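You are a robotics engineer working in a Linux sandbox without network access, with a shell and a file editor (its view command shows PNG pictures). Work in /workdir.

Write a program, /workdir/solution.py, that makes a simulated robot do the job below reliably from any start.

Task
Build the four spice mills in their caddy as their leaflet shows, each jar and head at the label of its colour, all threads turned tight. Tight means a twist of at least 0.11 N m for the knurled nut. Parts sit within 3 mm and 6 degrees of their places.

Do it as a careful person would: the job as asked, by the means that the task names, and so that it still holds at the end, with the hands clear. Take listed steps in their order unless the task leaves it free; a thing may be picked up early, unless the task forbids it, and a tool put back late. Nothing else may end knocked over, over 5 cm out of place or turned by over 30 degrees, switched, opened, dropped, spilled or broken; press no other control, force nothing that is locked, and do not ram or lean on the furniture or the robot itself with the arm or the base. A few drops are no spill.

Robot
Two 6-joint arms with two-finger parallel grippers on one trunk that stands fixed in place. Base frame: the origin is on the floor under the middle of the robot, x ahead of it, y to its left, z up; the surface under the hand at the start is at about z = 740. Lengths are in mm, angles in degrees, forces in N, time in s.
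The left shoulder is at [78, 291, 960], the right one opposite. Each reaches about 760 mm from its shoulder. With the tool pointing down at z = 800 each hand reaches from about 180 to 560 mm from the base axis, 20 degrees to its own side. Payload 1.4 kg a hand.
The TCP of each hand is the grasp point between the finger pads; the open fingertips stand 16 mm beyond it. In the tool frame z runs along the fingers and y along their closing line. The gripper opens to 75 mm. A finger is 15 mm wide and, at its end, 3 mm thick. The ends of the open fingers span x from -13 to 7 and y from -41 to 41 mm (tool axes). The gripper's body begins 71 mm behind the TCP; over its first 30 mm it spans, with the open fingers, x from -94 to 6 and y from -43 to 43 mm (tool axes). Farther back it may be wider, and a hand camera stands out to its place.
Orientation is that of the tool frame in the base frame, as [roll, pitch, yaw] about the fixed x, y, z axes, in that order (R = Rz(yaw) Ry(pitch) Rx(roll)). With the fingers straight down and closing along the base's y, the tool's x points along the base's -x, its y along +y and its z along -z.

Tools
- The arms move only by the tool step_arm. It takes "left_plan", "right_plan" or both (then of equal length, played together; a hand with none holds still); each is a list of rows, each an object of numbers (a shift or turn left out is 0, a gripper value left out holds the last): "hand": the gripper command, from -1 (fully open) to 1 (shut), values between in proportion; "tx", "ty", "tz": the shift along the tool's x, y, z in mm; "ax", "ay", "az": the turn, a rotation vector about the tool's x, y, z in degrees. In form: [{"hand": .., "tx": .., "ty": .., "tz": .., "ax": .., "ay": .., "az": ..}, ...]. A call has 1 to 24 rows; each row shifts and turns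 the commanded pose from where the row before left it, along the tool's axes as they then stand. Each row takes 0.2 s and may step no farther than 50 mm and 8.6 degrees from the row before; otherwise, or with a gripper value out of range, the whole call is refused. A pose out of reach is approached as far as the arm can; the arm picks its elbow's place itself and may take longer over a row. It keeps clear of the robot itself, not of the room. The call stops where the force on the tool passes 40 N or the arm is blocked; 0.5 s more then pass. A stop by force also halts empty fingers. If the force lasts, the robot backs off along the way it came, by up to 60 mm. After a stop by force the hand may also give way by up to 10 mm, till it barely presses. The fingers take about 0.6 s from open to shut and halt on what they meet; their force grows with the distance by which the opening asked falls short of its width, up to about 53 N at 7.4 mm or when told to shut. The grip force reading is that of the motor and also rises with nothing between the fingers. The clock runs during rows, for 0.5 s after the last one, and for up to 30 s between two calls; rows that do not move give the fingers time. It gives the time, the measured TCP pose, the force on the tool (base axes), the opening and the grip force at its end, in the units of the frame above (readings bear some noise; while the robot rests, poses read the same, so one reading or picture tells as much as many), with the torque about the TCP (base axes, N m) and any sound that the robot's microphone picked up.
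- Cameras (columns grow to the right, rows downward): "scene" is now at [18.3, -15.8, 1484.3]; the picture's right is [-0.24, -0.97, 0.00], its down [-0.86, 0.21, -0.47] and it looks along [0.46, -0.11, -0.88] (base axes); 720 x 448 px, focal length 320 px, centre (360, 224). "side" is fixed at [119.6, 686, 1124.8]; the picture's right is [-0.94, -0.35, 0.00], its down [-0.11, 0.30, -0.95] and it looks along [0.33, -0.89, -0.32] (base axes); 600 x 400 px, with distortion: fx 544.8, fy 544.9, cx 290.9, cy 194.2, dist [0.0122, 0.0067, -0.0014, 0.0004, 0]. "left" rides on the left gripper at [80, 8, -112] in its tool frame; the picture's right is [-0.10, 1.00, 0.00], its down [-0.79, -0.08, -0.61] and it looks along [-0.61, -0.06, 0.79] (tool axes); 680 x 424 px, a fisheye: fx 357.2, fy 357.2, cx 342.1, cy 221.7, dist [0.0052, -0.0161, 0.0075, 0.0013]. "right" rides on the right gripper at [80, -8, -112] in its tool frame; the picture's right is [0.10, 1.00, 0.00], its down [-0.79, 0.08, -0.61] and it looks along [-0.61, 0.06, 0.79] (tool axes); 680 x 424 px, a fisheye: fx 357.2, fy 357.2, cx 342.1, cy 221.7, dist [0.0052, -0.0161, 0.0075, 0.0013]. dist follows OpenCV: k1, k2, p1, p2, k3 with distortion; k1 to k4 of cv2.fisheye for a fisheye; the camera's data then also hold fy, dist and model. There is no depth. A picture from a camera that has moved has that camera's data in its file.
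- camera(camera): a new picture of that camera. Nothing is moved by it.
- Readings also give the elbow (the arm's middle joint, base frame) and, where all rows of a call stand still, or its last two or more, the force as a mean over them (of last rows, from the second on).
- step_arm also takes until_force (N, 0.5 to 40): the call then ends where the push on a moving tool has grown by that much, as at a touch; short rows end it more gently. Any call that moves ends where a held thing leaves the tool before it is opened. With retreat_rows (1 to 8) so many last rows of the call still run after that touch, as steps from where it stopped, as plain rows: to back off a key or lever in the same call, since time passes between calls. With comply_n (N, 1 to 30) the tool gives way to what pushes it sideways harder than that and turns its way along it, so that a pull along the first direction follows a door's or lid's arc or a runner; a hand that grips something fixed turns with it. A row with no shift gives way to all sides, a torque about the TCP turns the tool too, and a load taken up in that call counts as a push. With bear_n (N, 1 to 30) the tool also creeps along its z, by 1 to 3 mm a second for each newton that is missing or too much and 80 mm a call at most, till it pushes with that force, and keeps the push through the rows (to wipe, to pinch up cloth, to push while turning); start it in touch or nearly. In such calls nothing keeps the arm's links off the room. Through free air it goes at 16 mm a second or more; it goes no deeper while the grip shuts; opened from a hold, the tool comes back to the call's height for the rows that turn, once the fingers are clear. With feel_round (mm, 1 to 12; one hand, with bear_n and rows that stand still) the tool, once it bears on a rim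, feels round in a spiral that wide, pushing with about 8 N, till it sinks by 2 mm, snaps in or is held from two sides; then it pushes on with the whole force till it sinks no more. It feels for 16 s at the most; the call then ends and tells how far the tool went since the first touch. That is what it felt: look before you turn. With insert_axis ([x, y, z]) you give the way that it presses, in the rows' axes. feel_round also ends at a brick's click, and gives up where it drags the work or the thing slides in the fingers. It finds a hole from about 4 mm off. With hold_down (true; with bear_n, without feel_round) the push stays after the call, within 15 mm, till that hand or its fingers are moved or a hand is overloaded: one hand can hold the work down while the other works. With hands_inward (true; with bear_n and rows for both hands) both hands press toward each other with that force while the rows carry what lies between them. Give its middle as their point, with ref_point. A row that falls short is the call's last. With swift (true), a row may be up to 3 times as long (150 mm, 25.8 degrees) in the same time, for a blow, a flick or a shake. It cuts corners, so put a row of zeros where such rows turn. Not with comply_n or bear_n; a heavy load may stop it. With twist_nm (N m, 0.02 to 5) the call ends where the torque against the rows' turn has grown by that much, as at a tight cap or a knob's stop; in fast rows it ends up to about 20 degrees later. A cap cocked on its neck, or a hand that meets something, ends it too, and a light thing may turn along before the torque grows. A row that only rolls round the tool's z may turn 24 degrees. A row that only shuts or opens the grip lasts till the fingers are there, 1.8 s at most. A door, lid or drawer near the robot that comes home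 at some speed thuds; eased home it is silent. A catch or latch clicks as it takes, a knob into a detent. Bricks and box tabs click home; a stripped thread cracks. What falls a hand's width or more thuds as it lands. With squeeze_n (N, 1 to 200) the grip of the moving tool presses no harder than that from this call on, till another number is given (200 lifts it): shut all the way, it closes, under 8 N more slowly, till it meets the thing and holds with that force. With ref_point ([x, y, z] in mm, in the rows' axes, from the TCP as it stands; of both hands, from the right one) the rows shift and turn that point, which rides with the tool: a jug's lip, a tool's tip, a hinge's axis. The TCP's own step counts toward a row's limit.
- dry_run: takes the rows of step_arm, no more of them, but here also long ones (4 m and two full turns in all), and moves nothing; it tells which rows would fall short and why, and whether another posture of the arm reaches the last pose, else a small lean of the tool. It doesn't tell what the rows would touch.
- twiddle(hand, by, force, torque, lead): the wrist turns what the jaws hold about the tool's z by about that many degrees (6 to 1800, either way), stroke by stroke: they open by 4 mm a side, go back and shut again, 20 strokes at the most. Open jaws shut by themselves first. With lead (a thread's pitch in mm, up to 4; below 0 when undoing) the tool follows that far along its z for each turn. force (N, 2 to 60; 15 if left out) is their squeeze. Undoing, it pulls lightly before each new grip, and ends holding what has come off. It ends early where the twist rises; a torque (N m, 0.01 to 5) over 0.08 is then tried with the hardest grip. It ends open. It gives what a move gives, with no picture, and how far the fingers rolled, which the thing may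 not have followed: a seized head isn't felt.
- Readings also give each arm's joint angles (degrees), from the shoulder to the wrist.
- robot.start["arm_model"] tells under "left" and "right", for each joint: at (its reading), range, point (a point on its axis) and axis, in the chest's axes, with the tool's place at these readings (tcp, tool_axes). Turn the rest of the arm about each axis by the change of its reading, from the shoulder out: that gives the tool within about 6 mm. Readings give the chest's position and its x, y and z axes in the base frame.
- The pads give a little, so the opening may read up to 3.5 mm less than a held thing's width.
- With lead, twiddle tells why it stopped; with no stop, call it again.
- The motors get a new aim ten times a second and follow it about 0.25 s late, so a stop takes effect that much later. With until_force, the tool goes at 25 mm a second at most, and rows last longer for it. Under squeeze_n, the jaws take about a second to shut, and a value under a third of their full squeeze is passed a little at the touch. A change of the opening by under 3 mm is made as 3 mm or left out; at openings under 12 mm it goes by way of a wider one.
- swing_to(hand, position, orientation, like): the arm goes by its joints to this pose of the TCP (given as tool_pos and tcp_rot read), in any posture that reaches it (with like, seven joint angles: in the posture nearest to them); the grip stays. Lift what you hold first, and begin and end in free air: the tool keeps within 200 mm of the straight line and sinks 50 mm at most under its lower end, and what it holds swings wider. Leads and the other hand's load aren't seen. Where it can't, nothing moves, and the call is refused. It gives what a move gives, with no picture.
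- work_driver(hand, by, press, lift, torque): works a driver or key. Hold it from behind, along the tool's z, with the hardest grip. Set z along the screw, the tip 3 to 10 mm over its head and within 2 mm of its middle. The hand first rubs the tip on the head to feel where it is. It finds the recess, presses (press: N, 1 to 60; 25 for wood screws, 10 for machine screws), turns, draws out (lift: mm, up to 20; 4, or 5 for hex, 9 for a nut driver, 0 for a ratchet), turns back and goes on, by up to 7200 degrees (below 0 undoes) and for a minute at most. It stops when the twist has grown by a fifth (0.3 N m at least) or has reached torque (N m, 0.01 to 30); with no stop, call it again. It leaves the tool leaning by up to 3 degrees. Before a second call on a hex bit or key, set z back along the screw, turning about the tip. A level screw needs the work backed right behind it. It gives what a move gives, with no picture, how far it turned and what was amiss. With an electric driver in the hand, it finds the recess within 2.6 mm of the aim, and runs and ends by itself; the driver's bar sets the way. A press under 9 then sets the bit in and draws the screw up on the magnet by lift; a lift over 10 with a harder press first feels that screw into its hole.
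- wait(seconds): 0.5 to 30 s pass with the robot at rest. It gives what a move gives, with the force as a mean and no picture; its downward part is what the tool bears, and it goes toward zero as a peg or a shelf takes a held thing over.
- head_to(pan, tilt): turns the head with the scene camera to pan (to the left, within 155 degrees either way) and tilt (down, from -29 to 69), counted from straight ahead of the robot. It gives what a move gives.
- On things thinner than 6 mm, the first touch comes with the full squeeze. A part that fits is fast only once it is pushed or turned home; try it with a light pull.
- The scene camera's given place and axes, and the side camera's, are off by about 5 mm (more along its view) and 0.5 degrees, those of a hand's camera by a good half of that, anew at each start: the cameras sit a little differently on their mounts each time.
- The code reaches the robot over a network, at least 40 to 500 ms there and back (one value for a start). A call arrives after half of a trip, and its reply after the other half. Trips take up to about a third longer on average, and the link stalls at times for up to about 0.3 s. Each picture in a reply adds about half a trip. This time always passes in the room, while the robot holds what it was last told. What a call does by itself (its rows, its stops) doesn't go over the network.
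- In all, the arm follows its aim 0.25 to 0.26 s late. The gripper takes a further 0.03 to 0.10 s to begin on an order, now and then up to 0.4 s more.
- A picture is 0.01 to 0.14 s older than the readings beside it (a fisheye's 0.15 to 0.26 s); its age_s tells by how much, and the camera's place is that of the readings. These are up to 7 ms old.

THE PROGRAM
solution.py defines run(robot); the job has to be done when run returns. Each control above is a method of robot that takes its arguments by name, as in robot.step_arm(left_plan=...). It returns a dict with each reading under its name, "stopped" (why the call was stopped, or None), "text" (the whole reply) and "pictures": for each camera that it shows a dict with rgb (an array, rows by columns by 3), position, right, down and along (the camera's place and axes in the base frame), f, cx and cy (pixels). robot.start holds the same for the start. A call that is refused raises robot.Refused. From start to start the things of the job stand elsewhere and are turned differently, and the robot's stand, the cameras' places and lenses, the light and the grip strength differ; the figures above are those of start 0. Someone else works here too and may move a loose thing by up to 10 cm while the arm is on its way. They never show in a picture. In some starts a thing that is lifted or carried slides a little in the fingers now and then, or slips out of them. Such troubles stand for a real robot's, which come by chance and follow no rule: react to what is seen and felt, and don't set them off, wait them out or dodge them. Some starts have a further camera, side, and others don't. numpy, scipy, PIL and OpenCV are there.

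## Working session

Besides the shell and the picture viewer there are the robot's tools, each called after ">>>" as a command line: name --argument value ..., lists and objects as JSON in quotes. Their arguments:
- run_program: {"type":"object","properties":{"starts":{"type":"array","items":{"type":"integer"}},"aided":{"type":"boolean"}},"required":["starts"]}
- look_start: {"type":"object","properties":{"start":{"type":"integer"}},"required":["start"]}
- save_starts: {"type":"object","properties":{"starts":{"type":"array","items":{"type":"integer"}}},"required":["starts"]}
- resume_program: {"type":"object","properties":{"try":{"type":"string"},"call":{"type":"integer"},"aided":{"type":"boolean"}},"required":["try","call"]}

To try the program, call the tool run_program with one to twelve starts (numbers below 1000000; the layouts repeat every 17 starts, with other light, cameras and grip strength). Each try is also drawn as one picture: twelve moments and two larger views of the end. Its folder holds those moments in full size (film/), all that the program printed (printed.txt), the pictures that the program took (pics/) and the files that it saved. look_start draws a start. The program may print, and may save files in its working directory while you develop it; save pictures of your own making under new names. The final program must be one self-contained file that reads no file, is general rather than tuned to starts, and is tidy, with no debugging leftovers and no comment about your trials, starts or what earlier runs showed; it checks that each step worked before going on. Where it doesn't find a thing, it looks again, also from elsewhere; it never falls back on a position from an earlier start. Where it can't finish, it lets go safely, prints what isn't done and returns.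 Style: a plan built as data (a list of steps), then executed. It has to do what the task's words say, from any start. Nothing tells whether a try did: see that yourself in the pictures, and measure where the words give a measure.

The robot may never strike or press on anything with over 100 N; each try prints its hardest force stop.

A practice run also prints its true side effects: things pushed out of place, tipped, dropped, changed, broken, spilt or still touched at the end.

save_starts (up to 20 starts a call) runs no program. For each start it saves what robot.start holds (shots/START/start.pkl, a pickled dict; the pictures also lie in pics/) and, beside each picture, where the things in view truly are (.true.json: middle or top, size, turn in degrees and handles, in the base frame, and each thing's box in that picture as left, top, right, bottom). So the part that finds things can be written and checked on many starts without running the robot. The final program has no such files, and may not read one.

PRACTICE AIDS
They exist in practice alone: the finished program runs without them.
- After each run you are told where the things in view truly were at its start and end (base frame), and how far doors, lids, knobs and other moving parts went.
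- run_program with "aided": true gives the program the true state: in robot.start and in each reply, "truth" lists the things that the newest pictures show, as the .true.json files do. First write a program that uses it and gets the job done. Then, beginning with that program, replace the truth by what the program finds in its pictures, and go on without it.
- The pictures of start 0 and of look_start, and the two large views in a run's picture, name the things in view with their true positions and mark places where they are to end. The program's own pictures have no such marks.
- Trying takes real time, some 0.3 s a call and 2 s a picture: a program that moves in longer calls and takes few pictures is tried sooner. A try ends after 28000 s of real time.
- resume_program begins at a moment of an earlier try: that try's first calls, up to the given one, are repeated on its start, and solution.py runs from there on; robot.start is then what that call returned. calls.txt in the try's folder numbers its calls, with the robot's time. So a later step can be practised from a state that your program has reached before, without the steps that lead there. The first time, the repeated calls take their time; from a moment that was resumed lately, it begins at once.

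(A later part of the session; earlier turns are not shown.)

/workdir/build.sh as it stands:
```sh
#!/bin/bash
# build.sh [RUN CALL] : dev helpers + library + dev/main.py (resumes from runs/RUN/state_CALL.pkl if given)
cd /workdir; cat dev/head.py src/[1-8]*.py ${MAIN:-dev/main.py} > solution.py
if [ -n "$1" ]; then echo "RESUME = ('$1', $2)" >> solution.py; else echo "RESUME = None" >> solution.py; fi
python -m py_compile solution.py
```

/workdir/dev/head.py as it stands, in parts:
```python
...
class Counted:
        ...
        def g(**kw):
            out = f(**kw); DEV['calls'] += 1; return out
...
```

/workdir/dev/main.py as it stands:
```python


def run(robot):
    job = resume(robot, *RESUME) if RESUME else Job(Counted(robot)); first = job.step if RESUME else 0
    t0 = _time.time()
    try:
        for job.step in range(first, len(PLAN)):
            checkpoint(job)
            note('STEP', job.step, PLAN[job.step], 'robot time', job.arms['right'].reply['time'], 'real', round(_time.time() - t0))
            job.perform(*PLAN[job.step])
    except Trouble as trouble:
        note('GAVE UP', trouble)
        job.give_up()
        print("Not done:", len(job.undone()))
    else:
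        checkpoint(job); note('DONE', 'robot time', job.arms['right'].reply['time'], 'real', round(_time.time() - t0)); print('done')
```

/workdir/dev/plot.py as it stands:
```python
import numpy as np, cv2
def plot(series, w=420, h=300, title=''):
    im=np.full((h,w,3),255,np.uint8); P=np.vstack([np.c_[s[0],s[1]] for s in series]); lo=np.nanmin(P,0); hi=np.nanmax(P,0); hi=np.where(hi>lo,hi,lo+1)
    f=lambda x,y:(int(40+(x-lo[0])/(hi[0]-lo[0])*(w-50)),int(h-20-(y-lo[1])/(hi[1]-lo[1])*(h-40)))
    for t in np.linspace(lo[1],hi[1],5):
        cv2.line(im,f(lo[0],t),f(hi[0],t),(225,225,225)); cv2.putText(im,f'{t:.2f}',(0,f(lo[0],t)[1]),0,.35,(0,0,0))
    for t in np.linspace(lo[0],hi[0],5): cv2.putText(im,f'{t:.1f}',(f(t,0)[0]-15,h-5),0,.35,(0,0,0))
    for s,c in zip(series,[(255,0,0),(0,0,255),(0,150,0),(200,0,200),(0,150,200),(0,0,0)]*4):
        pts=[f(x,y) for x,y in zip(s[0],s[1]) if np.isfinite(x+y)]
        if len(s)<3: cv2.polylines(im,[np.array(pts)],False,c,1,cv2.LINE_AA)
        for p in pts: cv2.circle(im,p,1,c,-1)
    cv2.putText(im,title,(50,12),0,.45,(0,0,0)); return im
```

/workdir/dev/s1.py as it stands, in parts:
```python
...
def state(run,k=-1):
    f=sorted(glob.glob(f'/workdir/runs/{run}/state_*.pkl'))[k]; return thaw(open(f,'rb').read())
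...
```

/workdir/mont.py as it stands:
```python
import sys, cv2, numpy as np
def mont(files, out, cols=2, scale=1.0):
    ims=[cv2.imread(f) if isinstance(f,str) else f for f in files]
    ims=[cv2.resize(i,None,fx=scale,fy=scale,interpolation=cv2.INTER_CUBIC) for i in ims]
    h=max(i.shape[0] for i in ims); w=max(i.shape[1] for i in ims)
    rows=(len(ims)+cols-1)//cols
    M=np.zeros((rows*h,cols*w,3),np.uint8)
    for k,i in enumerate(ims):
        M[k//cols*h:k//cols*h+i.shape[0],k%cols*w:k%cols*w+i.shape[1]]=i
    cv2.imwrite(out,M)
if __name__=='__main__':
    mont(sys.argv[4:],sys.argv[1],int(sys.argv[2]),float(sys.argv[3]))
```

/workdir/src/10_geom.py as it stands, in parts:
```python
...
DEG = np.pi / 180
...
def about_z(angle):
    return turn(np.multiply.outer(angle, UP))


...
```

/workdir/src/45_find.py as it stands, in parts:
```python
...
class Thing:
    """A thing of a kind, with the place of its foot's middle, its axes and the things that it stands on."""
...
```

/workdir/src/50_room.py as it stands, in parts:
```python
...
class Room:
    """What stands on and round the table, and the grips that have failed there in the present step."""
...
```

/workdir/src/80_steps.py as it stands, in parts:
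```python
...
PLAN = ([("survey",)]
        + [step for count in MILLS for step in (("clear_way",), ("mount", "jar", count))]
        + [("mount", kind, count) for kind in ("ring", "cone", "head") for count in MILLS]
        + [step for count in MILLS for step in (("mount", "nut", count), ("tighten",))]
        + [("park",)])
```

```bash
cd /workdir && cat src/70_skills.py
```

```text
# ---------------------------------------------------------------- taking and giving

# What a part is aimed by, and its seat over that thing's foot; over the seat, the heights of its mouth, aim and release.
WayIn = namedtuple("WayIn", "base seat mouth aim release")
WAYS_IN = {"jar": WayIn("caddy", FLOOR, 16, 32, 0), "ring": WayIn("jar", 85, 6.3, 45, 0.5), "cone": WayIn("jar", 85, 34.5, 50, 4),
           "head": WayIn("jar", 83, 9, 45, 0.5), "nut": WayIn("head", 30, 5.8, 22, 0)}
NUDGES = [(0, 0), (0, 0), (1.5, 0), (-1.5, 0), (0, 1.5), (0, -1.5), (3, 0), (-3, 0)]
FAINT, ABSENT = 0.5, 0.3
# How far off (mm) a thing may be at the first view of it, at the second and at the last.
ROUGH, NEAR, FINE = 4.0, 2.0, 1.0
ASKEW = 12 * DEG


class Missing(Trouble):
    """A thing is not where it was last seen."""

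    def __init__(self, thing):
        super().__init__(f"the {thing} is not where it was")
        self.thing = thing


class Unseen(Trouble):
    """A thing lies outside the picture, or behind something."""


def base_of(part):
    return next(thing for thing in part.supports if thing.kind == WAYS_IN[part.kind].base)


def mouth_of(goal):
    return goal.place + (WAYS_IN[goal.kind].mouth if goal.supports else 0.0) * UP


class Skills(Hands):
    """Taking, bringing and screwing, each steered by the hand's camera."""

    def __init__(self, robot):
        super().__init__(robot)
        self.mills = {colour: [] for colour in COLOURS}
        self.carried = self.grip = self.over = self.unchecked = None
        self.threaded = False

    def in_hand(self, arm):
        tcp, rot = arm.pose()
        return Thing(self.load.kind, tcp + rot @ self.load.place, rot @ self.load.axes)

    def hold(self, arm, thing):
        tcp, rot = arm.pose()
        self.load = Thing(thing.kind, (thing.place - tcp) @ rot, rot.T @ thing.axes)

    def holds(self, arm, kind):
        return abs(arm.width - GRIPS[kind].width) < 3

    def locate(self, view, thing, doubt, hiding=()):
        turning = {"jar": 1.0, "caddy": 0.15}.get(thing.kind, 2.0 * thing.lying) * min(doubt, 3)
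        hidden = covered_by([*self.room.without(thing), *hiding] + [thing] * int(thing.lying))
        found = fit(thing, view, (doubt, doubt, min(doubt, 2), 0, 0, turning), 2 + 2 * doubt, hidden)
        note('spot', thing, found.place - thing.place, round(wrap(found.yaw - thing.yaw, np.pi / 6) / DEG, 1), round(found.score, 2))  #DEV
        snap(f'spot {thing.kind} {found.score:.2f}', view, found, *hiding)  #DEV
        return found

    def spot(self, view, thing, doubt, hiding=()):
        """Correct where a standing thing is by a close view; gives the shift. The first view has to show it well."""
        found = self.locate(view, thing, doubt, hiding)
        if doubt == ROUGH and not found.seen:
            raise Unseen(f"the {thing} is out of sight")
        if found.seen and found.score < (FAINT if doubt == ROUGH else ABSENT):
            raise Missing(thing)
        if found.score < FAINT:
            return np.zeros(3)
        shift = found.place - thing.place
        thing.place, thing.axes = found.place, found.axes
        return shift

    def check_neighbours(self, view, thing, shift):
        """Make sure that the loose things round a thing still stand where they did, or seem shifted as it does."""
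        shifts = lattice(span(5, 1), span(5, 1), [0])
        scores = []  #DEV
        for other in self.room.without(thing):
            if other.kind in TOPS and not other.supports and np.linalg.norm(other.place - view.place) < 300:
                match = Match(OUTLINES[other.kind], [view], other.place, other.axes, covered_by(self.room.without(other)))
                whole = len(outline(OUTLINES[other.kind], (view.place - other.place) @ other.axes)[0])
                if match.count > 0.8 * whole:
                    score = match(other.place + np.r_[shifts, shifts + shift], other.axes).max()
                    scores.append((other.kind, round(float(score), 2)))  #DEV
                    if score < 0.4:
                        snap(f'neighbour {other.kind} {score:.2f}', view, other)  #DEV
                        raise Missing(other)
        note('neighbours', scores)  #DEV

    def check_load(self, arm, view, doubt):
        """Correct how the load sits in the fingers by a view."""
        held, play = self.in_hand(arm), max(0.6 * doubt, 0.9)
        if not self.holds(arm, held.kind):
            snap(f'lost {held.kind}', view, held)  #DEV
            raise Trouble(f"the {held} has slipped out")
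        found = fit(held, view, (play, 0.4, play, 0.4, 1.5 + play / 2, 0), 2 + play, frame=view.tool)
        if found.score < 0.85:
            found = max(found, fit_slid(held, view), key=lambda thing: thing.score)
        note('load', found.kind, (found.place - held.place) @ view.tool, turn_of(view.tool.T @ found.axes @ held.axes.T @ view.tool) / DEG, round(found.score, 2), arm.width)  #DEV
        snap(f'load {found.kind} {found.score:.2f}', view, found)  #DEV
        self.hold(arm, found)

    def take(self, thing, grip):
        """Go down a grip's lane, shut the fingers on a thing and lift it."""
        arm, hold, self.grip = grip.arm, GRIPS[thing.kind], grip
        self.travel(arm, *grip.pose(thing, grip.rise), grip.opening)
        view, yaw = arm.look(), thing.yaw
        self.check_neighbours(view, thing, self.spot(view, thing, ROUGH))
        if thing.kind == "jar" or thing.lying:
            grip.rot = about_z(thing.yaw - yaw) @ grip.rot
        if grip.rise > 45:
            arm.glide(*grip.pose(thing, 45))
            self.spot(arm.look(), thing, NEAR)
        arm.glide(*grip.pose(thing, 3), free=False)
        self.spot(arm.look(), thing, NEAR)
        tcp, rot = grip.pose(thing, 1)
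        arm.settle(tcp + rot @ PAD, rot, PAD, (1.2, 1.2, 1.2, 2, 2, 2.5))
        miss = arm.miss(tcp + rot @ PAD, rot, PAD)
        note('take miss', miss, felt(arm))  #DEV
        if np.linalg.norm(miss[:2]) > 5 or abs(miss[2]) > (10 if thing.kind == "jar" else 4):
            raise Trouble(f"the fingers do not get down to the {thing}")
        arm.shut(hold.squeeze)
        note('shut', felt(arm))  #DEV
        if not self.holds(arm, thing.kind):
            raise Trouble(f"the fingers did not get hold of the {thing}")
        self.hold(arm, thing)
        self.load.place[1], self.carried, arm.mass = 0, thing, hold.mass
        self.room.things.remove(thing)
        self.leave(thing, grip)
        note('lifted', self.load.place, felt(arm))  #DEV

    def leave(self, thing, grip):
        for rise in sorted({45, grip.rise}):
            grip.arm.glide(*grip.pose(thing, rise))

    def withdraw(self, arm):
        """Draw the hand up out of wherever it is."""
        tcp, rot = arm.pose()
        way = lane(tcp, rot, RISES)
        usable = np.cumprod(arm.reaches(arm.chain.solve(way, np.tile(rot, (len(way), 1, 1))), 0.0))
        gaps = self.room.hand_gap(arm, way, rot, self.bulk(arm.width))
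        end = RISES[np.argmax(usable * (100 + np.minimum(gaps, 20) + np.minimum(RISES, 45) / 5))]
        for rise in sorted({min(end, 45), end} - {0}):
            arm.glide(lane(tcp, rot, rise), rot)

    def tool_for(self, goal, rot):
        """The pose of the tool, near these axes, that brings the load to a goal."""
        righting = np.cross(rot @ self.load.axes[:, 2], goal.axes[:, 2])
        rot = turn(unit(righting) * min(np.linalg.norm(righting), ASKEW if goal.supports else 3 * ASKEW)) @ rot
        if goal.kind == "jar":
            axes = goal.axes.T @ rot @ self.load.axes
            rot = turn(-wrap(np.arctan2(axes[1, 0], axes[0, 0]), np.pi / 2) * goal.axes[:, 2]) @ rot
        return goal.place - rot @ self.load.place, rot

    def sight(self, grip, goal, doubt):
        """Correct the load and its goal by a new view, and give that view."""
        view = grip.arm.look()
        self.check_load(grip.arm, view, doubt)
        if goal.supports:
            if (grip.rot @ self.load.axes)[2, 2] < np.cos(ASKEW):
                raise Trouble(f"the {self.carried} has swung in the fingers")
            base = base_of(goal)
            offset = (goal.place - base.place) @ base.axes
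            self.spot(view, base, doubt, [self.in_hand(grip.arm)])
            goal.place, goal.axes = base.place + base.axes @ offset, base.axes
        return view

    def lower(self, grip, goal, height, nudge=(0, 0)):
        """Steer the load toward a height over the mouth of its goal; gives how far aside and how high it then stands."""
        arm, rot = grip.arm, self.tool_for(goal, grip.rot)[1]
        aim = mouth_of(goal) + np.cross(rot[:, 1], UP) * nudge[0] + rot[:, 1] * nudge[1]
        arm.steer(aim + height * UP, rot, self.load.place, free=self.in_hand(arm).place[2] > aim[2] + 1.5)
        offset = self.in_hand(arm).place - aim
        note('lower', round(height, 1), nudge, offset, felt(arm))  #DEV
        return np.linalg.norm(offset[:2]), offset[2]

    def bring(self, grip, goal, aim):
        """Carry the load down a grip's lane to a height from which its goal is seen well."""
        arm, self.grip = grip.arm, grip
        tcp, rot = self.tool_for(goal, grip.rot)
        self.travel(arm, lane(tcp, rot, grip.rise), rot)
        self.over = goal
        try:
            self.sight(grip, goal, ROUGH)
            doubt = NEAR
        except Unseen:
            doubt = ROUGH
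        if grip.rise > aim + 10 or doubt == ROUGH:
            for rise in sorted({max(aim, 45), aim}, reverse=True):
                tcp, rot = self.tool_for(goal, grip.rot)
                arm.glide(lane(tcp, rot, rise), rot)
            self.sight(grip, goal, doubt)

    def home_in(self, grip, goal, nudge=(0, 0)):
        """Bring the load to just over the mouth of its goal, correcting its aim as it sinks."""
        tcp, rot = self.tool_for(goal, grip.rot)
        grip.arm.glide(tcp + mouth_of(goal) - goal.place + 7 * UP, rot, 4, free=False)
        self.sight(grip, goal, FINE)
        for wanted, near in ((4.5, 0.8), (3, 0.8), (2.5, 1.3), (2.5, 1.8), (2.5, 0)):
            aside, height = self.lower(grip, goal, wanted, nudge)
            if aside < near and height < 6:
                break

    def enters(self, grip, goal, nudge):
        """Come down gently on the mouth of a goal; tells whether the load went in."""
        self.home_in(grip, goal, nudge)
        for depth in (5.5, 7.5):
            aside, height = self.lower(grip, goal, -depth, nudge)
            if aside > 4 or height < max(-4.5, 2.8 - WAYS_IN[goal.kind].mouth):
                return aside <= 4
        return False

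    def insert(self, grip, goal):
        """Bring the load through its mouth down to its seat, aiming anew where it is held up."""
        way = WAYS_IN[goal.kind]
        self.bring(grip, goal, way.aim)
        if not any(self.enters(grip, goal, nudge) for nudge in NUDGES):
            raise Trouble(f"the {goal} does not go in")
        for push in (0, 2, 4):
            if self.in_hand(grip.arm).place[2] > goal.place[2] + way.release + 2.5:
                tcp, rot = self.tool_for(goal, grip.rot)
                grip.arm.glide(tcp + (way.release - push) * UP, rot, 3, free=False)
                note('seated', self.in_hand(grip.arm).place - goal.place, felt(grip.arm))  #DEV
        if self.in_hand(grip.arm).place[2] > goal.place[2] + way.release + 4:
            raise Trouble(f"the {goal} sticks on its way in")

    def let_go(self, arm, goal):
        """Open the fingers, and note that what they carried now stands at a goal."""
        thing = self.carried
        self.carried, self.load, self.over, self.threaded, arm.mass = None, None, None, False, 0.0
        thing.place, thing.axes, thing.supports = mouth_of(goal) if goal.kind == "nut" else goal.place, goal.axes, goal.supports
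        self.room.things.append(thing)
        if thing.supports:
            self.mills[goal.colour].append(thing)
            self.unchecked = thing
        arm.open(min(GRIPS[goal.kind].width + 15, self.grip.opening))

    def set_down(self, grip, stop):
        """Stand the load on the table."""
        self.bring(grip, stop, 45)
        self.home_in(grip, stop)
        self.lower(grip, stop, -1)
        if self.lower(grip, stop, -3)[1] > 5:
            raise Trouble(f"something lies under the {stop}")
        self.let_go(grip.arm, stop)
        self.leave(stop, grip)

    def seating(self, view, part, doubt):
        """How high (mm) and how aslant (degrees) a part stands in its seat, by a view."""
        base = base_of(part)
        part.place = part.place + self.spot(view, base, doubt)
        level = base.place[2] + WAYS_IN[part.kind].seat
        if part.kind != "jar":
            part.place[:2] = base.place[:2]
        play = {"jar": (1.2, 1.2, 3, 2, 2, 2), "nut": (0.15, 0.15, 2, 0.5, 0.5, 0)}.get(part.kind, (0.4, 0.4, 3, 2, 2, 0))
        found = fit(part, view, play, 4, covered_by(self.room.without(part)))
        height, slant = found.place[2] - level, np.arccos(found.axes[2, 2]) / DEG
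        note('seating', part, found.place - part.place, 'height', round(height, 2), 'slant', round(slant, 1), 'score', round(found.score, 2))  #DEV
        snap(f'seat {part.kind} {found.score:.2f} h{height:.1f}', view, found, base)  #DEV
        if found.score < FAINT:
            raise Missing(part)
        part.place[2] = found.place[2] if part.kind == "nut" or height > 3.2 else level
        if part.kind == "jar":
            part.place[:2], part.axes = found.place[:2], about_z(found.yaw)
        return height, slant

    def sits_right(self, view, part, doubt):
        height, slant = self.seating(view, part, doubt)
        return height < {"jar": 6.0, "nut": 7.5}.get(part.kind, 3.2) and slant < 5

    def swing(self, arm, place, point, rot, start, end):
        """Turn the tool about the upright through a place, where a point of the tool stays."""
        rots = about_z(np.r_[np.linspace(start, end, int(abs(end - start) / DEG / 6.5) + 2)[1:], end]) @ rot
        arm.follow(arm.joints_for(place - rots @ point, rots), free=False)
        return arm.reply[arm.side + "_moment"][2]

    def is_fast(self, grip, goal):
        """Pull lightly at the nut in hand; it is fast if the head stays put in the hand's view as the hand rises."""
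        arm, head = grip.arm, base_of(goal)
        before = self.sight(grip, goal, NEAR).project(goal.place)
        note('nut offset', self.in_hand(arm).place - goal.place)  #DEV
        tcp, rot = arm.pose()
        for pull in (5, 8, 11, 14):
            arm.glide(tcp + pull * UP, rot, 2, free=False)
            if arm.pose()[0][2] > tcp[2] + 3:
                break
        view = arm.look()
        after = view.project(self.locate(view, head, NEAR, [self.in_hand(arm)]).place + goal.place - head.place)
        note('pull', pull, arm.pose()[0] - tcp, 'moved', after - before, 'if loose', view.project(goal.place) - before, felt(arm))  #DEV
        if np.linalg.norm(after - before) > np.linalg.norm(after - view.project(goal.place)):
            return False
        arm.glide(tcp - UP, rot, 2, free=False)
        return True

    def start_thread(self, grip, goal):
        """Set the nut in hand on its spindle and give it a first turn, aiming anew till it is fast."""
        arm = grip.arm
        self.bring(grip, goal, WAYS_IN["nut"].aim)
        for nudge in NUDGES:
            self.home_in(grip, goal, nudge)
            self.threaded = True
            for depth in (2.5, 4.5):
                self.lower(grip, goal, -depth, nudge)
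            rot, point = self.tool_for(goal, grip.rot)[1], self.load.place
            top = np.r_[self.in_hand(arm).place[:2], mouth_of(goal)[2]]
            self.swing(arm, top - 4.5 * UP, point, rot, 0, -grip.arc)
            note('first turn', self.in_hand(arm).place - goal.place, felt(arm))  #DEV
            if self.is_fast(grip, goal):
                self.let_go(arm, goal)
            self.swing(arm, top + 5 * UP, point, rot, -grip.arc, 0)
            self.threaded = False
            if not self.carried:
                return
        raise Trouble("the nut does not take its thread")

    def turn_tight(self, nut, grip):
        """Turn a nut down stroke by stroke, till it lies on its head and the twist has grown well past tight."""
        arm, rot = grip.arm, grip.rot
        point = (nut.place - grip.pose(nut)[0]) @ rot
        running, hard, squeeze, idle = [0.06], [False], 35, 0
        for _ in range(45):
            height, _ = self.seating(arm.look(), nut, NEAR)
            if sum(hard[-3:]) >= 2 and height < 1.5:
                return
            idle += height < 0.4
            if idle > 2:
                squeeze, idle = min(squeeze + 10, 50), 0
            arm.settle(nut.place + 1.5 * UP, rot, point, (1.0, 1.0, 1.2, 2, 2, 5), 3)
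            arm.shut(squeeze)
            if not self.holds(arm, "nut"):
                raise Trouble("the fingers did not get hold of the nut")
            tcp, now = arm.pose()
            held, angle = (nut.place - tcp) @ now * [1, 0, 1], 0.0
            before, twists = felt(arm), []  #DEV
            while angle > 10 * DEG - grip.arc:
                end = max(angle - (np.pi if height > 1.5 else 15 * DEG if any(hard[-2:]) else 30 * DEG), -grip.arc)
                twist, angle = self.swing(arm, nut.place - 1.0 * UP, held, rot, angle, end), end
                twists.append(twist)  #DEV
                hard.append(height <= 1.5 and twist > np.median(running) + 0.15)
                if height > 1.5:
                    running.append(twist)
                if sum(hard[-3:]) >= 2:
                    break
            note('stroke', round(height, 2), squeeze, 'twists', twists, 'held', held - point, self.in_tool(arm, held) - nut.place, before, felt(arm))  #DEV
            arm.open(grip.opening)
            self.swing(arm, nut.place + 4 * UP, point, rot, angle, 0)
        raise Trouble("the nut does not get tight")

    def in_tool(self, arm, point):  #DEV
        tcp, rot = arm.pose(); return tcp + rot @ point  #DEV
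```

```bash
cd /workdir && cat src/80_steps.py
```

```text
# ---------------------------------------------------------------- the steps of the job

ORDER = list(WAYS_IN)


class Job(Skills):
    """The steps of the plan, and what to do when one goes wrong."""

    def __init__(self, robot):
        super().__init__(robot)
        self.caddy, self.tight, self.lost = None, [], []

    def loose(self, kind):
        return [part for part in self.room.parts(kind) if part not in self.mounted(kind)]

    def seat(self, colour, kind, below):
        """The place of a part in the mill of a colour, on the parts below it."""
        goal = Thing(kind, np.zeros(3))
        goal.supports, goal.colour = [self.caddy, *below], colour
        base = base_of(goal)
        goal.place = base.place + base.axes @ [0, self.pockets[colour] * (kind == "jar"), WAYS_IN[kind].seat]
        goal.axes = base.axes
        return goal

    def grips_on(self, thing, beside=None):
        return grips_on(self.room, self.arms, thing, self.room.without(thing) if beside is None else beside)

    def clear_way(self):
        """Move to the front those loose parts that the built mills would put out of reach."""
        built = []
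        for colour in COLOURS:
            jar = self.seat(colour, "jar", [])
            built += [jar, self.seat(colour, "head", [jar])]
        for part in [part for kind in ORDER[1:] for part in self.loose(kind)]:
            later = least_cost(self.grips_on(part, self.room.without(part, *self.room.parts("jar")) + built))
            takes = self.grips_on(part) if later > 5.5 else {}
            if least_cost(takes) < later - 2.5:
                stops = stops_for(self.room, self.arms, part, self.room.without(part) + built)
                _, take, put, stop = min(((*best_pair(takes, there), stop) for stop, there in stops), key=lambda leg: leg[0])
                note('CLEAR', part, part.place, round(later, 1), round(least_cost(takes), 1), stop.place)  #DEV
                if take:
                    self.take(part, take)
                    self.set_down(put, stop)

    def next_pair(self, kind):
        """The loose part and the seat for it that are the easiest now."""
        parts = self.loose(kind)
        goals = [self.seat(colour, kind, mill) for colour, mill in self.mills.items() if len(mill) == ORDER.index(kind)]
        if not parts:
            raise Trouble(f"no loose {kind} is known")
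        takes, gives = [self.grips_on(part) for part in parts], [self.grips_on(goal) for goal in goals]
        costs = np.array([[min(best_pair(take, give)[0], least_cost(take) + least_cost(give) + 8)
                           + 10 * HOPELESS * (part.colour not in (None, goal.colour))
                           for goal, give in zip(goals, gives)] for part, take in zip(parts, takes)])
        row, column = min(zip(*linear_sum_assignment(costs)), key=lambda pair: costs[pair])
        return parts[row], goals[column]

    def fetch(self, part, goal):
        """Take a part in a grip that serves its goal, by way of the table if need be; gives the grip for the goal."""
        for _ in range(3):
            take, give, end = plan_carry(self.room, self.arms, part, goal)
            note('CARRY', part, part.place, 'to', goal.colour, take.arm.side, 'lean', round(take.lean / DEG), [(round(np.arctan2(-g.rot[0, 1], g.rot[1, 1]) / DEG), g.rise, round(g.cost, 1)) for g in (take, give)], round(give.arc / DEG), '' if end is goal else end.place)  #DEV
            self.take(part, take)
            if end is goal:
                return give
            self.set_down(give, end)
        raise Trouble(f"no grip brings the {part} to its place")

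    def best_grip(self, thing):
        grips = self.grips_on(thing).values()
        if not grips:
            raise Trouble(f"no arm gets at the {thing}")
        return min(grips, key=lambda grip: grip.cost)

    def mounted(self, kind):
        return [part for mill in self.mills.values() for part in mill if part.kind == kind]

    def mount(self, kind, count):
        """See to it that so many parts of a kind are in their places."""
        while len(self.mounted(kind)) < count:
            part, goal = self.next_pair(kind)
            give = self.fetch(part, goal)
            if kind == "nut":
                self.start_thread(give, goal)
            else:
                self.insert(give, goal)
                self.let_go(give.arm, goal)
            give.arm.glide(*give.pose(goal, 30))
            if not self.sits_right(give.arm.look(), part, NEAR):
                raise Trouble(f"the {part} does not sit right")
            self.unchecked = None
            self.leave(goal, give)

    def tighten(self):
        """Turn tight the nuts that are on their spindles."""
        for nut in [nut for nut in self.mounted("nut") if nut not in self.tight]:
            grip = self.grip = self.best_grip(nut)
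            note('TIGHTEN', grip.arm.side, 'lean', round(grip.lean / DEG), round(np.arctan2(-grip.rot[0, 1], grip.rot[1, 1]) / DEG), 'arc', round(grip.arc / DEG), round(grip.cost, 1))  #DEV
            self.travel(grip.arm, *grip.pose(nut, grip.rise), grip.opening)
            self.seating(grip.arm.look(), nut, ROUGH)
            for rise in (45, 4):
                grip.arm.glide(*grip.pose(nut, rise))
            self.turn_tight(nut, grip)
            self.tight.append(nut)
            self.leave(nut, grip)

    def put_aside(self, arm):
        """Stand what the hand carries on a bare spot."""
        key = arm.side, self.grip.lean
        stops = stops_for(self.room, self.arms, self.carried, self.room.things, [self.grip.lean])
        stops = [(there[key], stop) for stop, there in stops if key in there]
        if not stops:
            raise Trouble(f"there is no spot for the {self.carried}")
        self.set_down(*min(stops, key=lambda stop: stop[0].cost))

    def stand_up(self, part):
        """Stand a part on the table again if it has fallen over."""
        for _ in range(3):
            if part.lying:
                take, put, stop = plan_righting(self.room, self.arms, part)
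                note('RIGHT', part, part.place, round(part.yaw / DEG), take.arm.side, 'lean', round(take.lean / DEG), round(take.cost, 1), round(put.cost, 1), stop.place, stop.lying, round(stop.yaw / DEG))  #DEV
                self.take(part, take)
                self.set_down(put, stop)
        if part.lying:
            raise Trouble(f"the {part} could not be stood up")

    def free_hand(self):
        """Let the working hand draw up, empty."""
        arm = self.busy
        if arm is None:
            return
        part = self.carried
        if part is None:
            arm.open(arm.width + 14)
        elif self.threaded or not self.holds(arm, part.kind):
            seated = self.over is not None and self.over.supports
            self.let_go(arm, self.over if seated else Thing(part.kind, np.r_[self.in_hand(arm).place[:2], TABLE]))
            self.lost += [] if seated else [part]
        self.over = None
        self.withdraw(arm)
        if self.carried:
            self.put_aside(arm)

    def examine(self, part):
        """Judge a part in its seat from other sides: leave it, take it off again or give it up as lost."""
        views, verdicts = [], []
        for _ in range(3):
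            for view in self.look_at(part.place + 10 * UP, views, 200):
                views.append(view)
                try:
                    verdicts.append(self.sits_right(view, part, ROUGH))
                except Missing:
                    pass
            if sum(verdicts) == 2:
                break
        note('examined', part, verdicts)  #DEV
        if 2 * sum(verdicts) <= len(verdicts):
            if verdicts:
                self.take(part, self.best_grip(part))
            else:
                part.place[2], part.supports = TABLE, ()
                self.lost.append(part)
            for mill in self.mills.values():
                mill[:] = [other for other in mill if other is not part]
        self.unchecked = None

    def find_caddy_again(self):
        """Find where the caddy stands now, and move with it what it holds."""
        views = []
        for y in (-120, -40, 40, 120) * 2:
            place = self.caddy.place + self.caddy.axes @ [0, y, FLOOR]
            views += self.look_at(place, nearby(views, place, 350), 280)
        found = find_caddy(views, 0)
        note('caddy again', found.place - self.caddy.place, found.score)  #DEV
        if found.score < FAINT:
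            raise Trouble("the caddy was not found")
        rot = found.axes @ self.caddy.axes.T
        for thing in [part for mill in self.mills.values() for part in mill] + [self.caddy]:
            thing.place, thing.axes = found.place + rot @ (thing.place - self.caddy.place), rot @ thing.axes

    def recover(self, trouble):
        """Free the hand, and find what has gone astray."""
        if self.grip:
            self.room.failed.append(self.grip)
        missing = trouble.thing if isinstance(trouble, Missing) else None
        if missing in self.room.things and missing.kind in ORDER and missing in self.loose(missing.kind):
            self.lost.append(missing)
        self.free_hand()
        if missing and missing is self.caddy:
            self.find_caddy_again()
        if missing in self.mounted("nut") and missing not in self.tight:
            self.unchecked = missing
        if self.unchecked:
            self.examine(self.unchecked)
            self.free_hand()
        while self.lost:
            self.search(self.lost[0])
            self.lost.pop(0)
        for part in [part for kind in ORDER for part in self.loose(kind)]:
            self.stand_up(part)

    def perform(self, action, *details):
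        """Do one step, and try again from a safe state when it goes wrong."""
        trouble, self.room.failed = None, []
        for _ in range(7):
            try:
                if trouble:
                    self.recover(trouble)
                getattr(self, action)(*details)
                return
            except Trouble as new:
                trouble = new
                print(f"{action}: {trouble}")
                note('TROUBLE', trouble)  #DEV
                checkpoint(self); DEV.get('halt') and 1 / 0  #DEV
        raise trouble

    def give_up(self):
        """Put down what is in hand and draw back, as far as that can be done."""
        for action in (self.free_hand, self.park):
            try:
                action()
            except Trouble as trouble:
                print(trouble)

    def undone(self):
        missing = [f"the {colour} mill's {kind}" for colour, mill in self.mills.items() for kind in ORDER[len(mill):]]
        return missing + [f"tightening the {nut.supports[1].colour} mill's nut" for nut in self.mounted("nut") if nut not in self.tight]


MILLS = (1, 2, 3, 4)
PLAN = ([("survey",)]
        + [step for count in MILLS for step in (("clear_way",), ("mount", "jar", count))]
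        + [("mount", kind, count) for kind in ("ring", "cone", "head") for count in MILLS]
        + [step for count in MILLS for step in (("mount", "nut", count), ("tighten",))]
        + [("park",)])
```

```bash
cd /workdir && ./build.sh && cat dev/p2.py && nproc && ls runs | tail -30 && cat dev/lg.sh
```

```text
from s2 import *
import lib
def fresh(run):
    j=upgrade(state(run,1 if run[:3]!='011' else -1),run); j.mills={c:[] for c in COLOURS}; j.tight=[]; j.lost=[]
    def take(t,g): j.carried=t; j.room.things.remove(t); out.append(f"{t.kind[0]}{g.arm.side[0].upper()}{g.lean/DEG:.0f}:{g.cost:.0f}")
    def let_go(g,goal):
        t=j.carried; t.place,t.axes,t.supports=goal.place,goal.axes,goal.supports; j.room.things.append(t); out[-1]+=f"/{g.cost:.0f}"+('' if goal.supports else '*')
        if t.supports: j.mills[goal.colour].append(t)
    j.take=take; j.let_go=lambda *a:0; j.set_down=j.insert=j.start_thread=let_go
    j.seating=lambda *a:(0,0); j.leave=j.travel=j.park=lambda *a:0; j.turn_tight=lambda n,g: out.append(f"T{g.lean/DEG:.0f}/{g.arc/DEG:.0f}")
    for a in j.arms.values(): a.glide=a.look=lambda *a:0
    return j
lib.note=lambda *a:0
out=[]
for n in sys.argv[1:]:
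    out=[]; j=fresh(n if 'start' in n else ('011_start' if int(n)<17 else '022_start')+n); t0=time.time()
    try:
        for s in PLAN[1:]: getattr(j,s[0])(*s[1:])
    except Trouble as e: out.append(f'FAIL {e}')
    print(n,f'{time.time()-t0:.0f}s',*out,flush=True)
2
020_start1
021_start1
022_start19
022_start20
022_start21
022_start22
022_start23
022_start24
022_start25
022_start26
023_start21
024_start21
025_start27
025_start28
025_start29
025_start31
025_start32
025_start33
025_start36
025_start38
025_start39
025_start40
025_start41
025_start43
026_start41
027_start41
028_start31
029_start31
030_start41
031_start41
#!/bin/bash
# lg.sh RUN first last : log lines between two calls
awk -v a=$2 -v b=$3 '{n=substr($1,2,length($1)-2)+0; if(n>=a&&n<=b)print}' /workdir/runs/$1/log.txt | grep -v "neighbours" | cut -c1-${4:-170}
```

```bash
cd /workdir/dev && cat s2.py; ls ../runs/025_start27 | head; ls ../runs | grep -E "^(011|022|025)" | tr '\n' ' '
```

```text
from s1 import *
from multiprocessing import Pool
def upgrade(j,run=None):
    for a in j.arms.values(): a.friction,a.mass=np.ones(6),0.0
    parts=[t for t in j.room.things if t.kind in TOPS]; L=[t for t in j.room.things if t.kind=='leaflet']
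    j.room.things=j.room.things[:1]; f=f'/workdir/runs/{run}/points.pkl'
    j.room.furnish(j.caddy,pickle.load(open(f,'rb')) if os.path.exists(f) else np.zeros((0,3)))
    if not os.path.exists(f): j.room.things+=L
    j.room.things+=parts
    old=j.room.free; C=level_cells(j.room.area,5.,TABLE); j.room.free=ndimage.map_coordinates(old,np.moveaxis((C[...,:2]-[200,-620])/5,-1,0),order=1,mode='nearest')
    j.room.failed=[]; j.grip=j.carried=j.threaded=j.unchecked=None
    return j
def f(run):
    j=upgrade(state(run),run); V=views(run); DEV['stdout']=False; out=[]
    globals()['note']=lambda kind,l: out.append(f"{kind} {[s for _,s,_ in l]}")
    j.take_stock(V); return run[9:]+' '+' '.join(out)
if __name__=='__main__':
    R=[r.split('/')[-2] for r in sorted(glob.glob('/workdir/runs/011_start*/points.pkl'))]
    import lib
    for run in R:
        j=upgrade(state(run),run); V=views(run); out=[]
        lib.note=lambda kind,l: out.append(f"{kind} {' '.join(f'{s:.2f}' for _,s,_ in l[2:6])} |")
        j.take_stock(V); print(run[9:],*out,flush=True)
calls.txt
film
film.png
log.txt
pics
printed.txt
snaps
solution.py
state_0000.pkl
state_0088.pkl
011_start0 011_start1 011_start10 011_start11 011_start13 011_start14 011_start16 011_start2 011_start3 011_start5 011_start6 011_start7 022_start19 022_start20 022_start21 022_start22 022_start23 022_start24 022_start25 022_start26 025_start27 025_start28 025_start29 025_start31 025_start32 025_start33 025_start36 025_start38 025_start39 025_start40 025_start41 025_start43 
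```

```bash
cd /workdir/dev && cat s1.py && cat > p3.py <<'EOF'
from s1 import *
import lib
def fresh(run):
    j=state(run,1); j.over=None; j.threaded=False
    c=j.caddy
    j.room.things=[t for t in j.room.things if t.kind!='wall']+[Thing("wall", c.place + c.axes @ [x, y, 0], c.axes @ about_z(yaw * DEG)) for x, y, yaw in Room.WALLS]
    def take(t,g): j.carried=t; j.room.things.remove(t); out.append(f"{t.kind[0]}{g.arm.side[0].upper()}{g.lean/DEG:.0f}:{g.cost:.0f}")
    def let_go(g,goal):
        t=j.carried; t.place,t.axes,t.supports=goal.place,goal.axes,goal.supports; j.room.things.append(t); out[-1]+=f"/{g.cost:.0f}"+('' if goal.supports else '*')
        if t.supports: j.mills[goal.colour].append(t)
    j.take=take; j.let_go=lambda *a:0; j.set_down=j.insert=j.start_thread=let_go
    j.seating=lambda *a:(0,0); j.leave=j.travel=j.park=lambda *a:0; j.turn_tight=lambda n,g: out.append(f"T{g.lean/DEG:.0f}/{g.arc/DEG:.0f}")
    for a in j.arms.values(): a.glide=a.look=lambda *a:0
    return j
lib.note=lambda *a:0
out=[]
for n in sys.argv[1:]:
    out=[]; j=fresh(n); t0=time.time()
    try:
        for s in PLAN[1:]: getattr(j,s[0])(*s[1:])
    except Trouble as e: out.append(f'FAIL {e}')
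    print(n,f'{time.time()-t0:.0f}s',*out,flush=True)
EOF
(timeout 560 python p3.py 025_start{27,28,29,31,32,33} > /tmp/a1 2>&1 &  timeout 560 python p3.py 025_start{36,38,39,40,41,43} > /tmp/a2 2>&1; wait); cat /tmp/a1 /tmp/a2
```

```text
from lib import *
def state(run,k=-1):
    f=sorted(glob.glob(f'/workdir/runs/{run}/state_*.pkl'))[k]; return thaw(open(f,'rb').read())
def views(run): return [mkview(d) for d in thaw(open(f'/workdir/runs/{run}/views.pkl','rb').read())]
if __name__=='__main__':
  for run in sorted(glob.glob('/workdir/runs/011_start*')):
    run=run.split('/')[-1]; n=int(run.split('start')[1])
    if not glob.glob(f'/workdir/runs/{run}/state_*.pkl'): continue
    j=state(run); T=truth(n); A=[];B=[];bad=[];dy=[]
    for t in j.room.things:
        c=[u for u in T if u['name'].endswith(t.kind)]
        if not c: continue
        u=min(c,key=lambda u:np.hypot(*(t.place[:2]-u['centre'][:2]))); A.append(t.place[:2]); B.append(u['centre'][:2])
        name={'sea':'blue','pink':'red','pepper':'black','dill':'green'}.get(u['name'].split()[0],u['name'].split()[0])
        if t.colour and name!=t.colour: bad.append(u['name'])
        if t.kind=='jar': dy.append(wrap(t.yaw/DEG-u['yaw'],90))
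    A=np.array(A);B=np.array(B); M,_=cv2.estimateAffinePartial2D(A,B,ransacReprojThreshold=4); e=np.linalg.norm(A@M[:,:2].T+M[:,2]-B,axis=1)
    print(n,len(A),'err',e.mean().round(2),e.max().round(1),'scale',np.hypot(*M[0,:2]).round(4),'yaw',np.array(dy)+np.degrees(M[1,0]),bad,list(j.pockets),'min score',{k:round(min(t.score for t in j.room.things if t.kind==k),2) for k in TOPS})
025_start27 18s jR15:0/0 jR30:1/1 jR30:1/1 jL55:4/3* jR20:0/1 rR20:0/0 rR30:1/1 rR20:1/0 rL40:2/1 cR20:0/0 cR20:0/0 cR25:0/0 cL40:1/2 hR20:0/0 hR20:0/0 hR25:0/0 hR30:1/1 nR20:2/3 T20/90 nR25:2/3 T25/97 nR25:2/4 T30/97 nR35:3/5 T35/75
025_start28 30s cR30:1/1* jR10:0/0 jL20:0/0 jL35:1/2 jL10:0/0* jR10:0/0 rR15:0/0 rR25:0/0 rR10:1/0 rL25:1/0 cR15:0/0 cR10:0/0 cR25:0/0 cL25:0/0 hR10:0/0 hR15:0/0 hR25:1/0 hR30:1/1 nR10:1/1 T10/150 nR20:2/2 T20/135 nR25:2/4 T25/90 nL25:2/4 T25/75
025_start29 32s nR25:3/2* jR10:0/0 jR10:0/0 jR15:0/1 jL40:2/1* jR5:0/0 rR10:0/0 rR10:0/0 rR10:0/0 rR10:0/0 cR10:0/0 cR15:0/0 cR20:1/0 cL35:1/1 hR10:0/0 hR10:0/0 hR15:0/0 hR10:0/0 nR10:1/1 T10/180 nR5:1/1 T5/180 nR10:1/1 T10/180 nR30:4/3 T10/180
025_start31 25s jL15:0/0 jR25:1/0 jL25:0/1 jL55:5/4 rR10:0/0 rR10:0/0 rR15:0/0 rL20:2/0 cR10:0/0 cR10:0/0 cL20:1/0 cR25:2/0 hR10:0/0 hR15:0/0 hR10:0/0 hR25:1/0 nR10:1/1 T10/180 nR10:1/1 T10/165 nR20:2/2 T20/120 nR35:4/5 T20/105
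025_start32 23s jR15:0/0 jR30:1/1 jR35:1/2 jL30:1/1* jR15:0/1 rR20:0/0 rR25:0/0 rR20:2/0 rR35:1/1 cR20:0/0 cL40:1/1 cR40:2/1 cL30:2/1* cR25:0/0 hR20:0/0 hR20:0/0 hR25:1/0 hR45:5/2 nR20:2/3 T20/113 nR25:2/3 T25/105 nR30:2/4 T30/90 nR35:5/6 T35/60
025_start33 33s nR30:4/2* jR25:0/0 jL25:1/1 jR45:3/2 jL10:0/0* jR10:0/0 rR10:0/0 rR20:0/0 rR15:0/0 rR25:0/0 cR15:0/0 cR15:0/0 cR20:0/0 cR30:1/1 hR10:0/0 hR25:0/0 hR15:1/0 hR20:1/0 nR15:1/2 T15/142 nR15:2/2 T20/135 nR25:2/3 T25/112 nR30:2/5 T30/75
025_start36 34s cL25:1/0* jR10:0/0 jL10:0/0 jR25:0/1 jL40:2/2 rR10:0/0 rR15:0/0 rL15:0/0 rR20:2/0 cR10:0/0 cR10:0/0 cR15:0/0 cL15:0/0 hR10:0/0 hR10:0/0 hR15:0/0 hR25:1/0 nR5:1/1 T5/180 nR10:1/1 T10/180 nL15:1/2 T15/120 nR35:6/4 T15/150
Traceback (most recent call last):
  File "/workdir/dev/p3.py", line 20, in <module>
    for s in PLAN[1:]: getattr(j,s[0])(*s[1:])
                       ~~~~~~~~~~~~~~~^^^^^^^^
  File "/workdir/src/80_steps.py", line 34, in clear_way
    jar = self.seat(colour, "jar", [])
  File "/workdir/src/80_steps.py", line 23, in seat
    goal.place = base.place + base.axes @ [0, self.pockets[colour] * (kind == "jar"), WAYS_IN[kind].seat]
                                              ^^^^^^^^^^^^
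AttributeError: 'Job' object has no attribute 'pockets'
```

```bash
cd /workdir/dev && grep -E "TROUBLE|STEP 1 " ../runs/025_start38/log.txt | head -5 | cut -c1-200; sed -i 's/j=state(run,1); j.over/j=next(s for s in (state(run,k) for k in range(1,9)) if hasattr(s,"pockets")); j.over/' p3.py; (timeout 560 python p3.py 025_start{38,39,40} > /tmp/a1 2>&1 &  timeout 560 python p3.py 025_start{41,43} > /tmp/a2 2>&1; wait); cat /tmp/a1 /tmp/a2
```

```text
[57] TROUBLE the left arm was stopped: left hand out of reach, approached as far as the arm can
[116] TROUBLE the left arm was stopped: left hand out of reach, approached as far as the arm can
[201] STEP 1 ('clear_way',) robot time 448.2 real 584
[800] TROUBLE the right arm was stopped: stopped in row 7 (right hand): the arm was blocked; the commanded pose is now the measured one
[806] TROUBLE the right arm was stopped: stopped in row 5 (right hand): the arm was blocked (forearm on something outside); the commanded pose is now the measured one
025_start38 48s jL10:0/0 jL15:0/1 jR25:1/0 jL25:2/1 rR10:0/0 rL10:0/0 rL10:0/0 rL20:0/0 cR10:0/0 cR10:0/0 cL10:0/0 cL5:0/0 hR10:0/0 hR10:0/0 hR10:0/0 hR20:0/0 nL10:1/1 T10/180 nR20:2/2 T10/165 nR-15:7/2* nR10:1/1 T10/180 nR-15:7/2* nR5:1/1 T5/180
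025_start39 37s rR25:1/0* jR10:0/0 jR10:0/0 jR10:0/0 jL25:0/0* jR5:0/0 rR15:0/0 rR10:0/0 rR20:0/0 rL25:0/0 cR10:0/0 cR10:0/0 cR25:0/0 cL25:0/0 hR10:0/0 hR10:0/0 hR10:0/0 hR5:2/0 nR10:1/1 T10/180 nR10:1/1 T10/180 nR10:1/1 T10/180 nR0:8/1 T10/180
025_start40 30s jR10:0/0 jL10:0/0 jR20:0/1 jL40:2/2 rR10:0/0 rR10:0/0 rL15:0/0 rL20:0/0 cR15:0/0 cL15:1/0 cL25:0/0 cR10:1/0 hR10:0/0 hR10:0/0 hR10:0/0 hR25:0/0 nR10:1/1 T10/180 nR15:1/1 T15/165 nR0:3/1 T5/180 nR40:6/5 T15/150
025_start41 37s nR25:2/2* jR10:0/0 jL20:0/0 jL35:1/2 jL55:14/4 rR10:0/0 rR15:0/0 rR20:0/0 rL20:0/0 cR10:0/0 cR10:0/0 cL20:0/0 cR25:5/0 hR10:0/0 hR10:0/0 hR25:2/0 hR10:3/0 nR5:1/1 T5/180 nR10:1/1 T10/180 nR10:1/1 T10/180 nR20:2/2 T20/127
025_start43 34s jR15:0/0 jR10:0/0 jR10:0/0 jR35:1/1 rR10:0/0 rR10:0/0 rR10:0/0 rR20:0/0 cR10:0/0 cR10:0/0 cR15:0/0 cL40:3/1 hR10:0/0 hR10:0/0 hR20:0/0 hR10:1/0 nR10:1/1 T10/180 nR10:1/1 T10/180 nR5:2/1 T5/180 nR50:10/4* nR5:1/1 T5/180
```

```bash
cd /workdir && ./build.sh && tail -3 solution.py && cp -r src dev/src_032
```

```text
    else:
        checkpoint(job); note('DONE', 'robot time', job.arms['right'].reply['time'], 'real', round(_time.time() - t0)); print('done')
RESUME = None
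```

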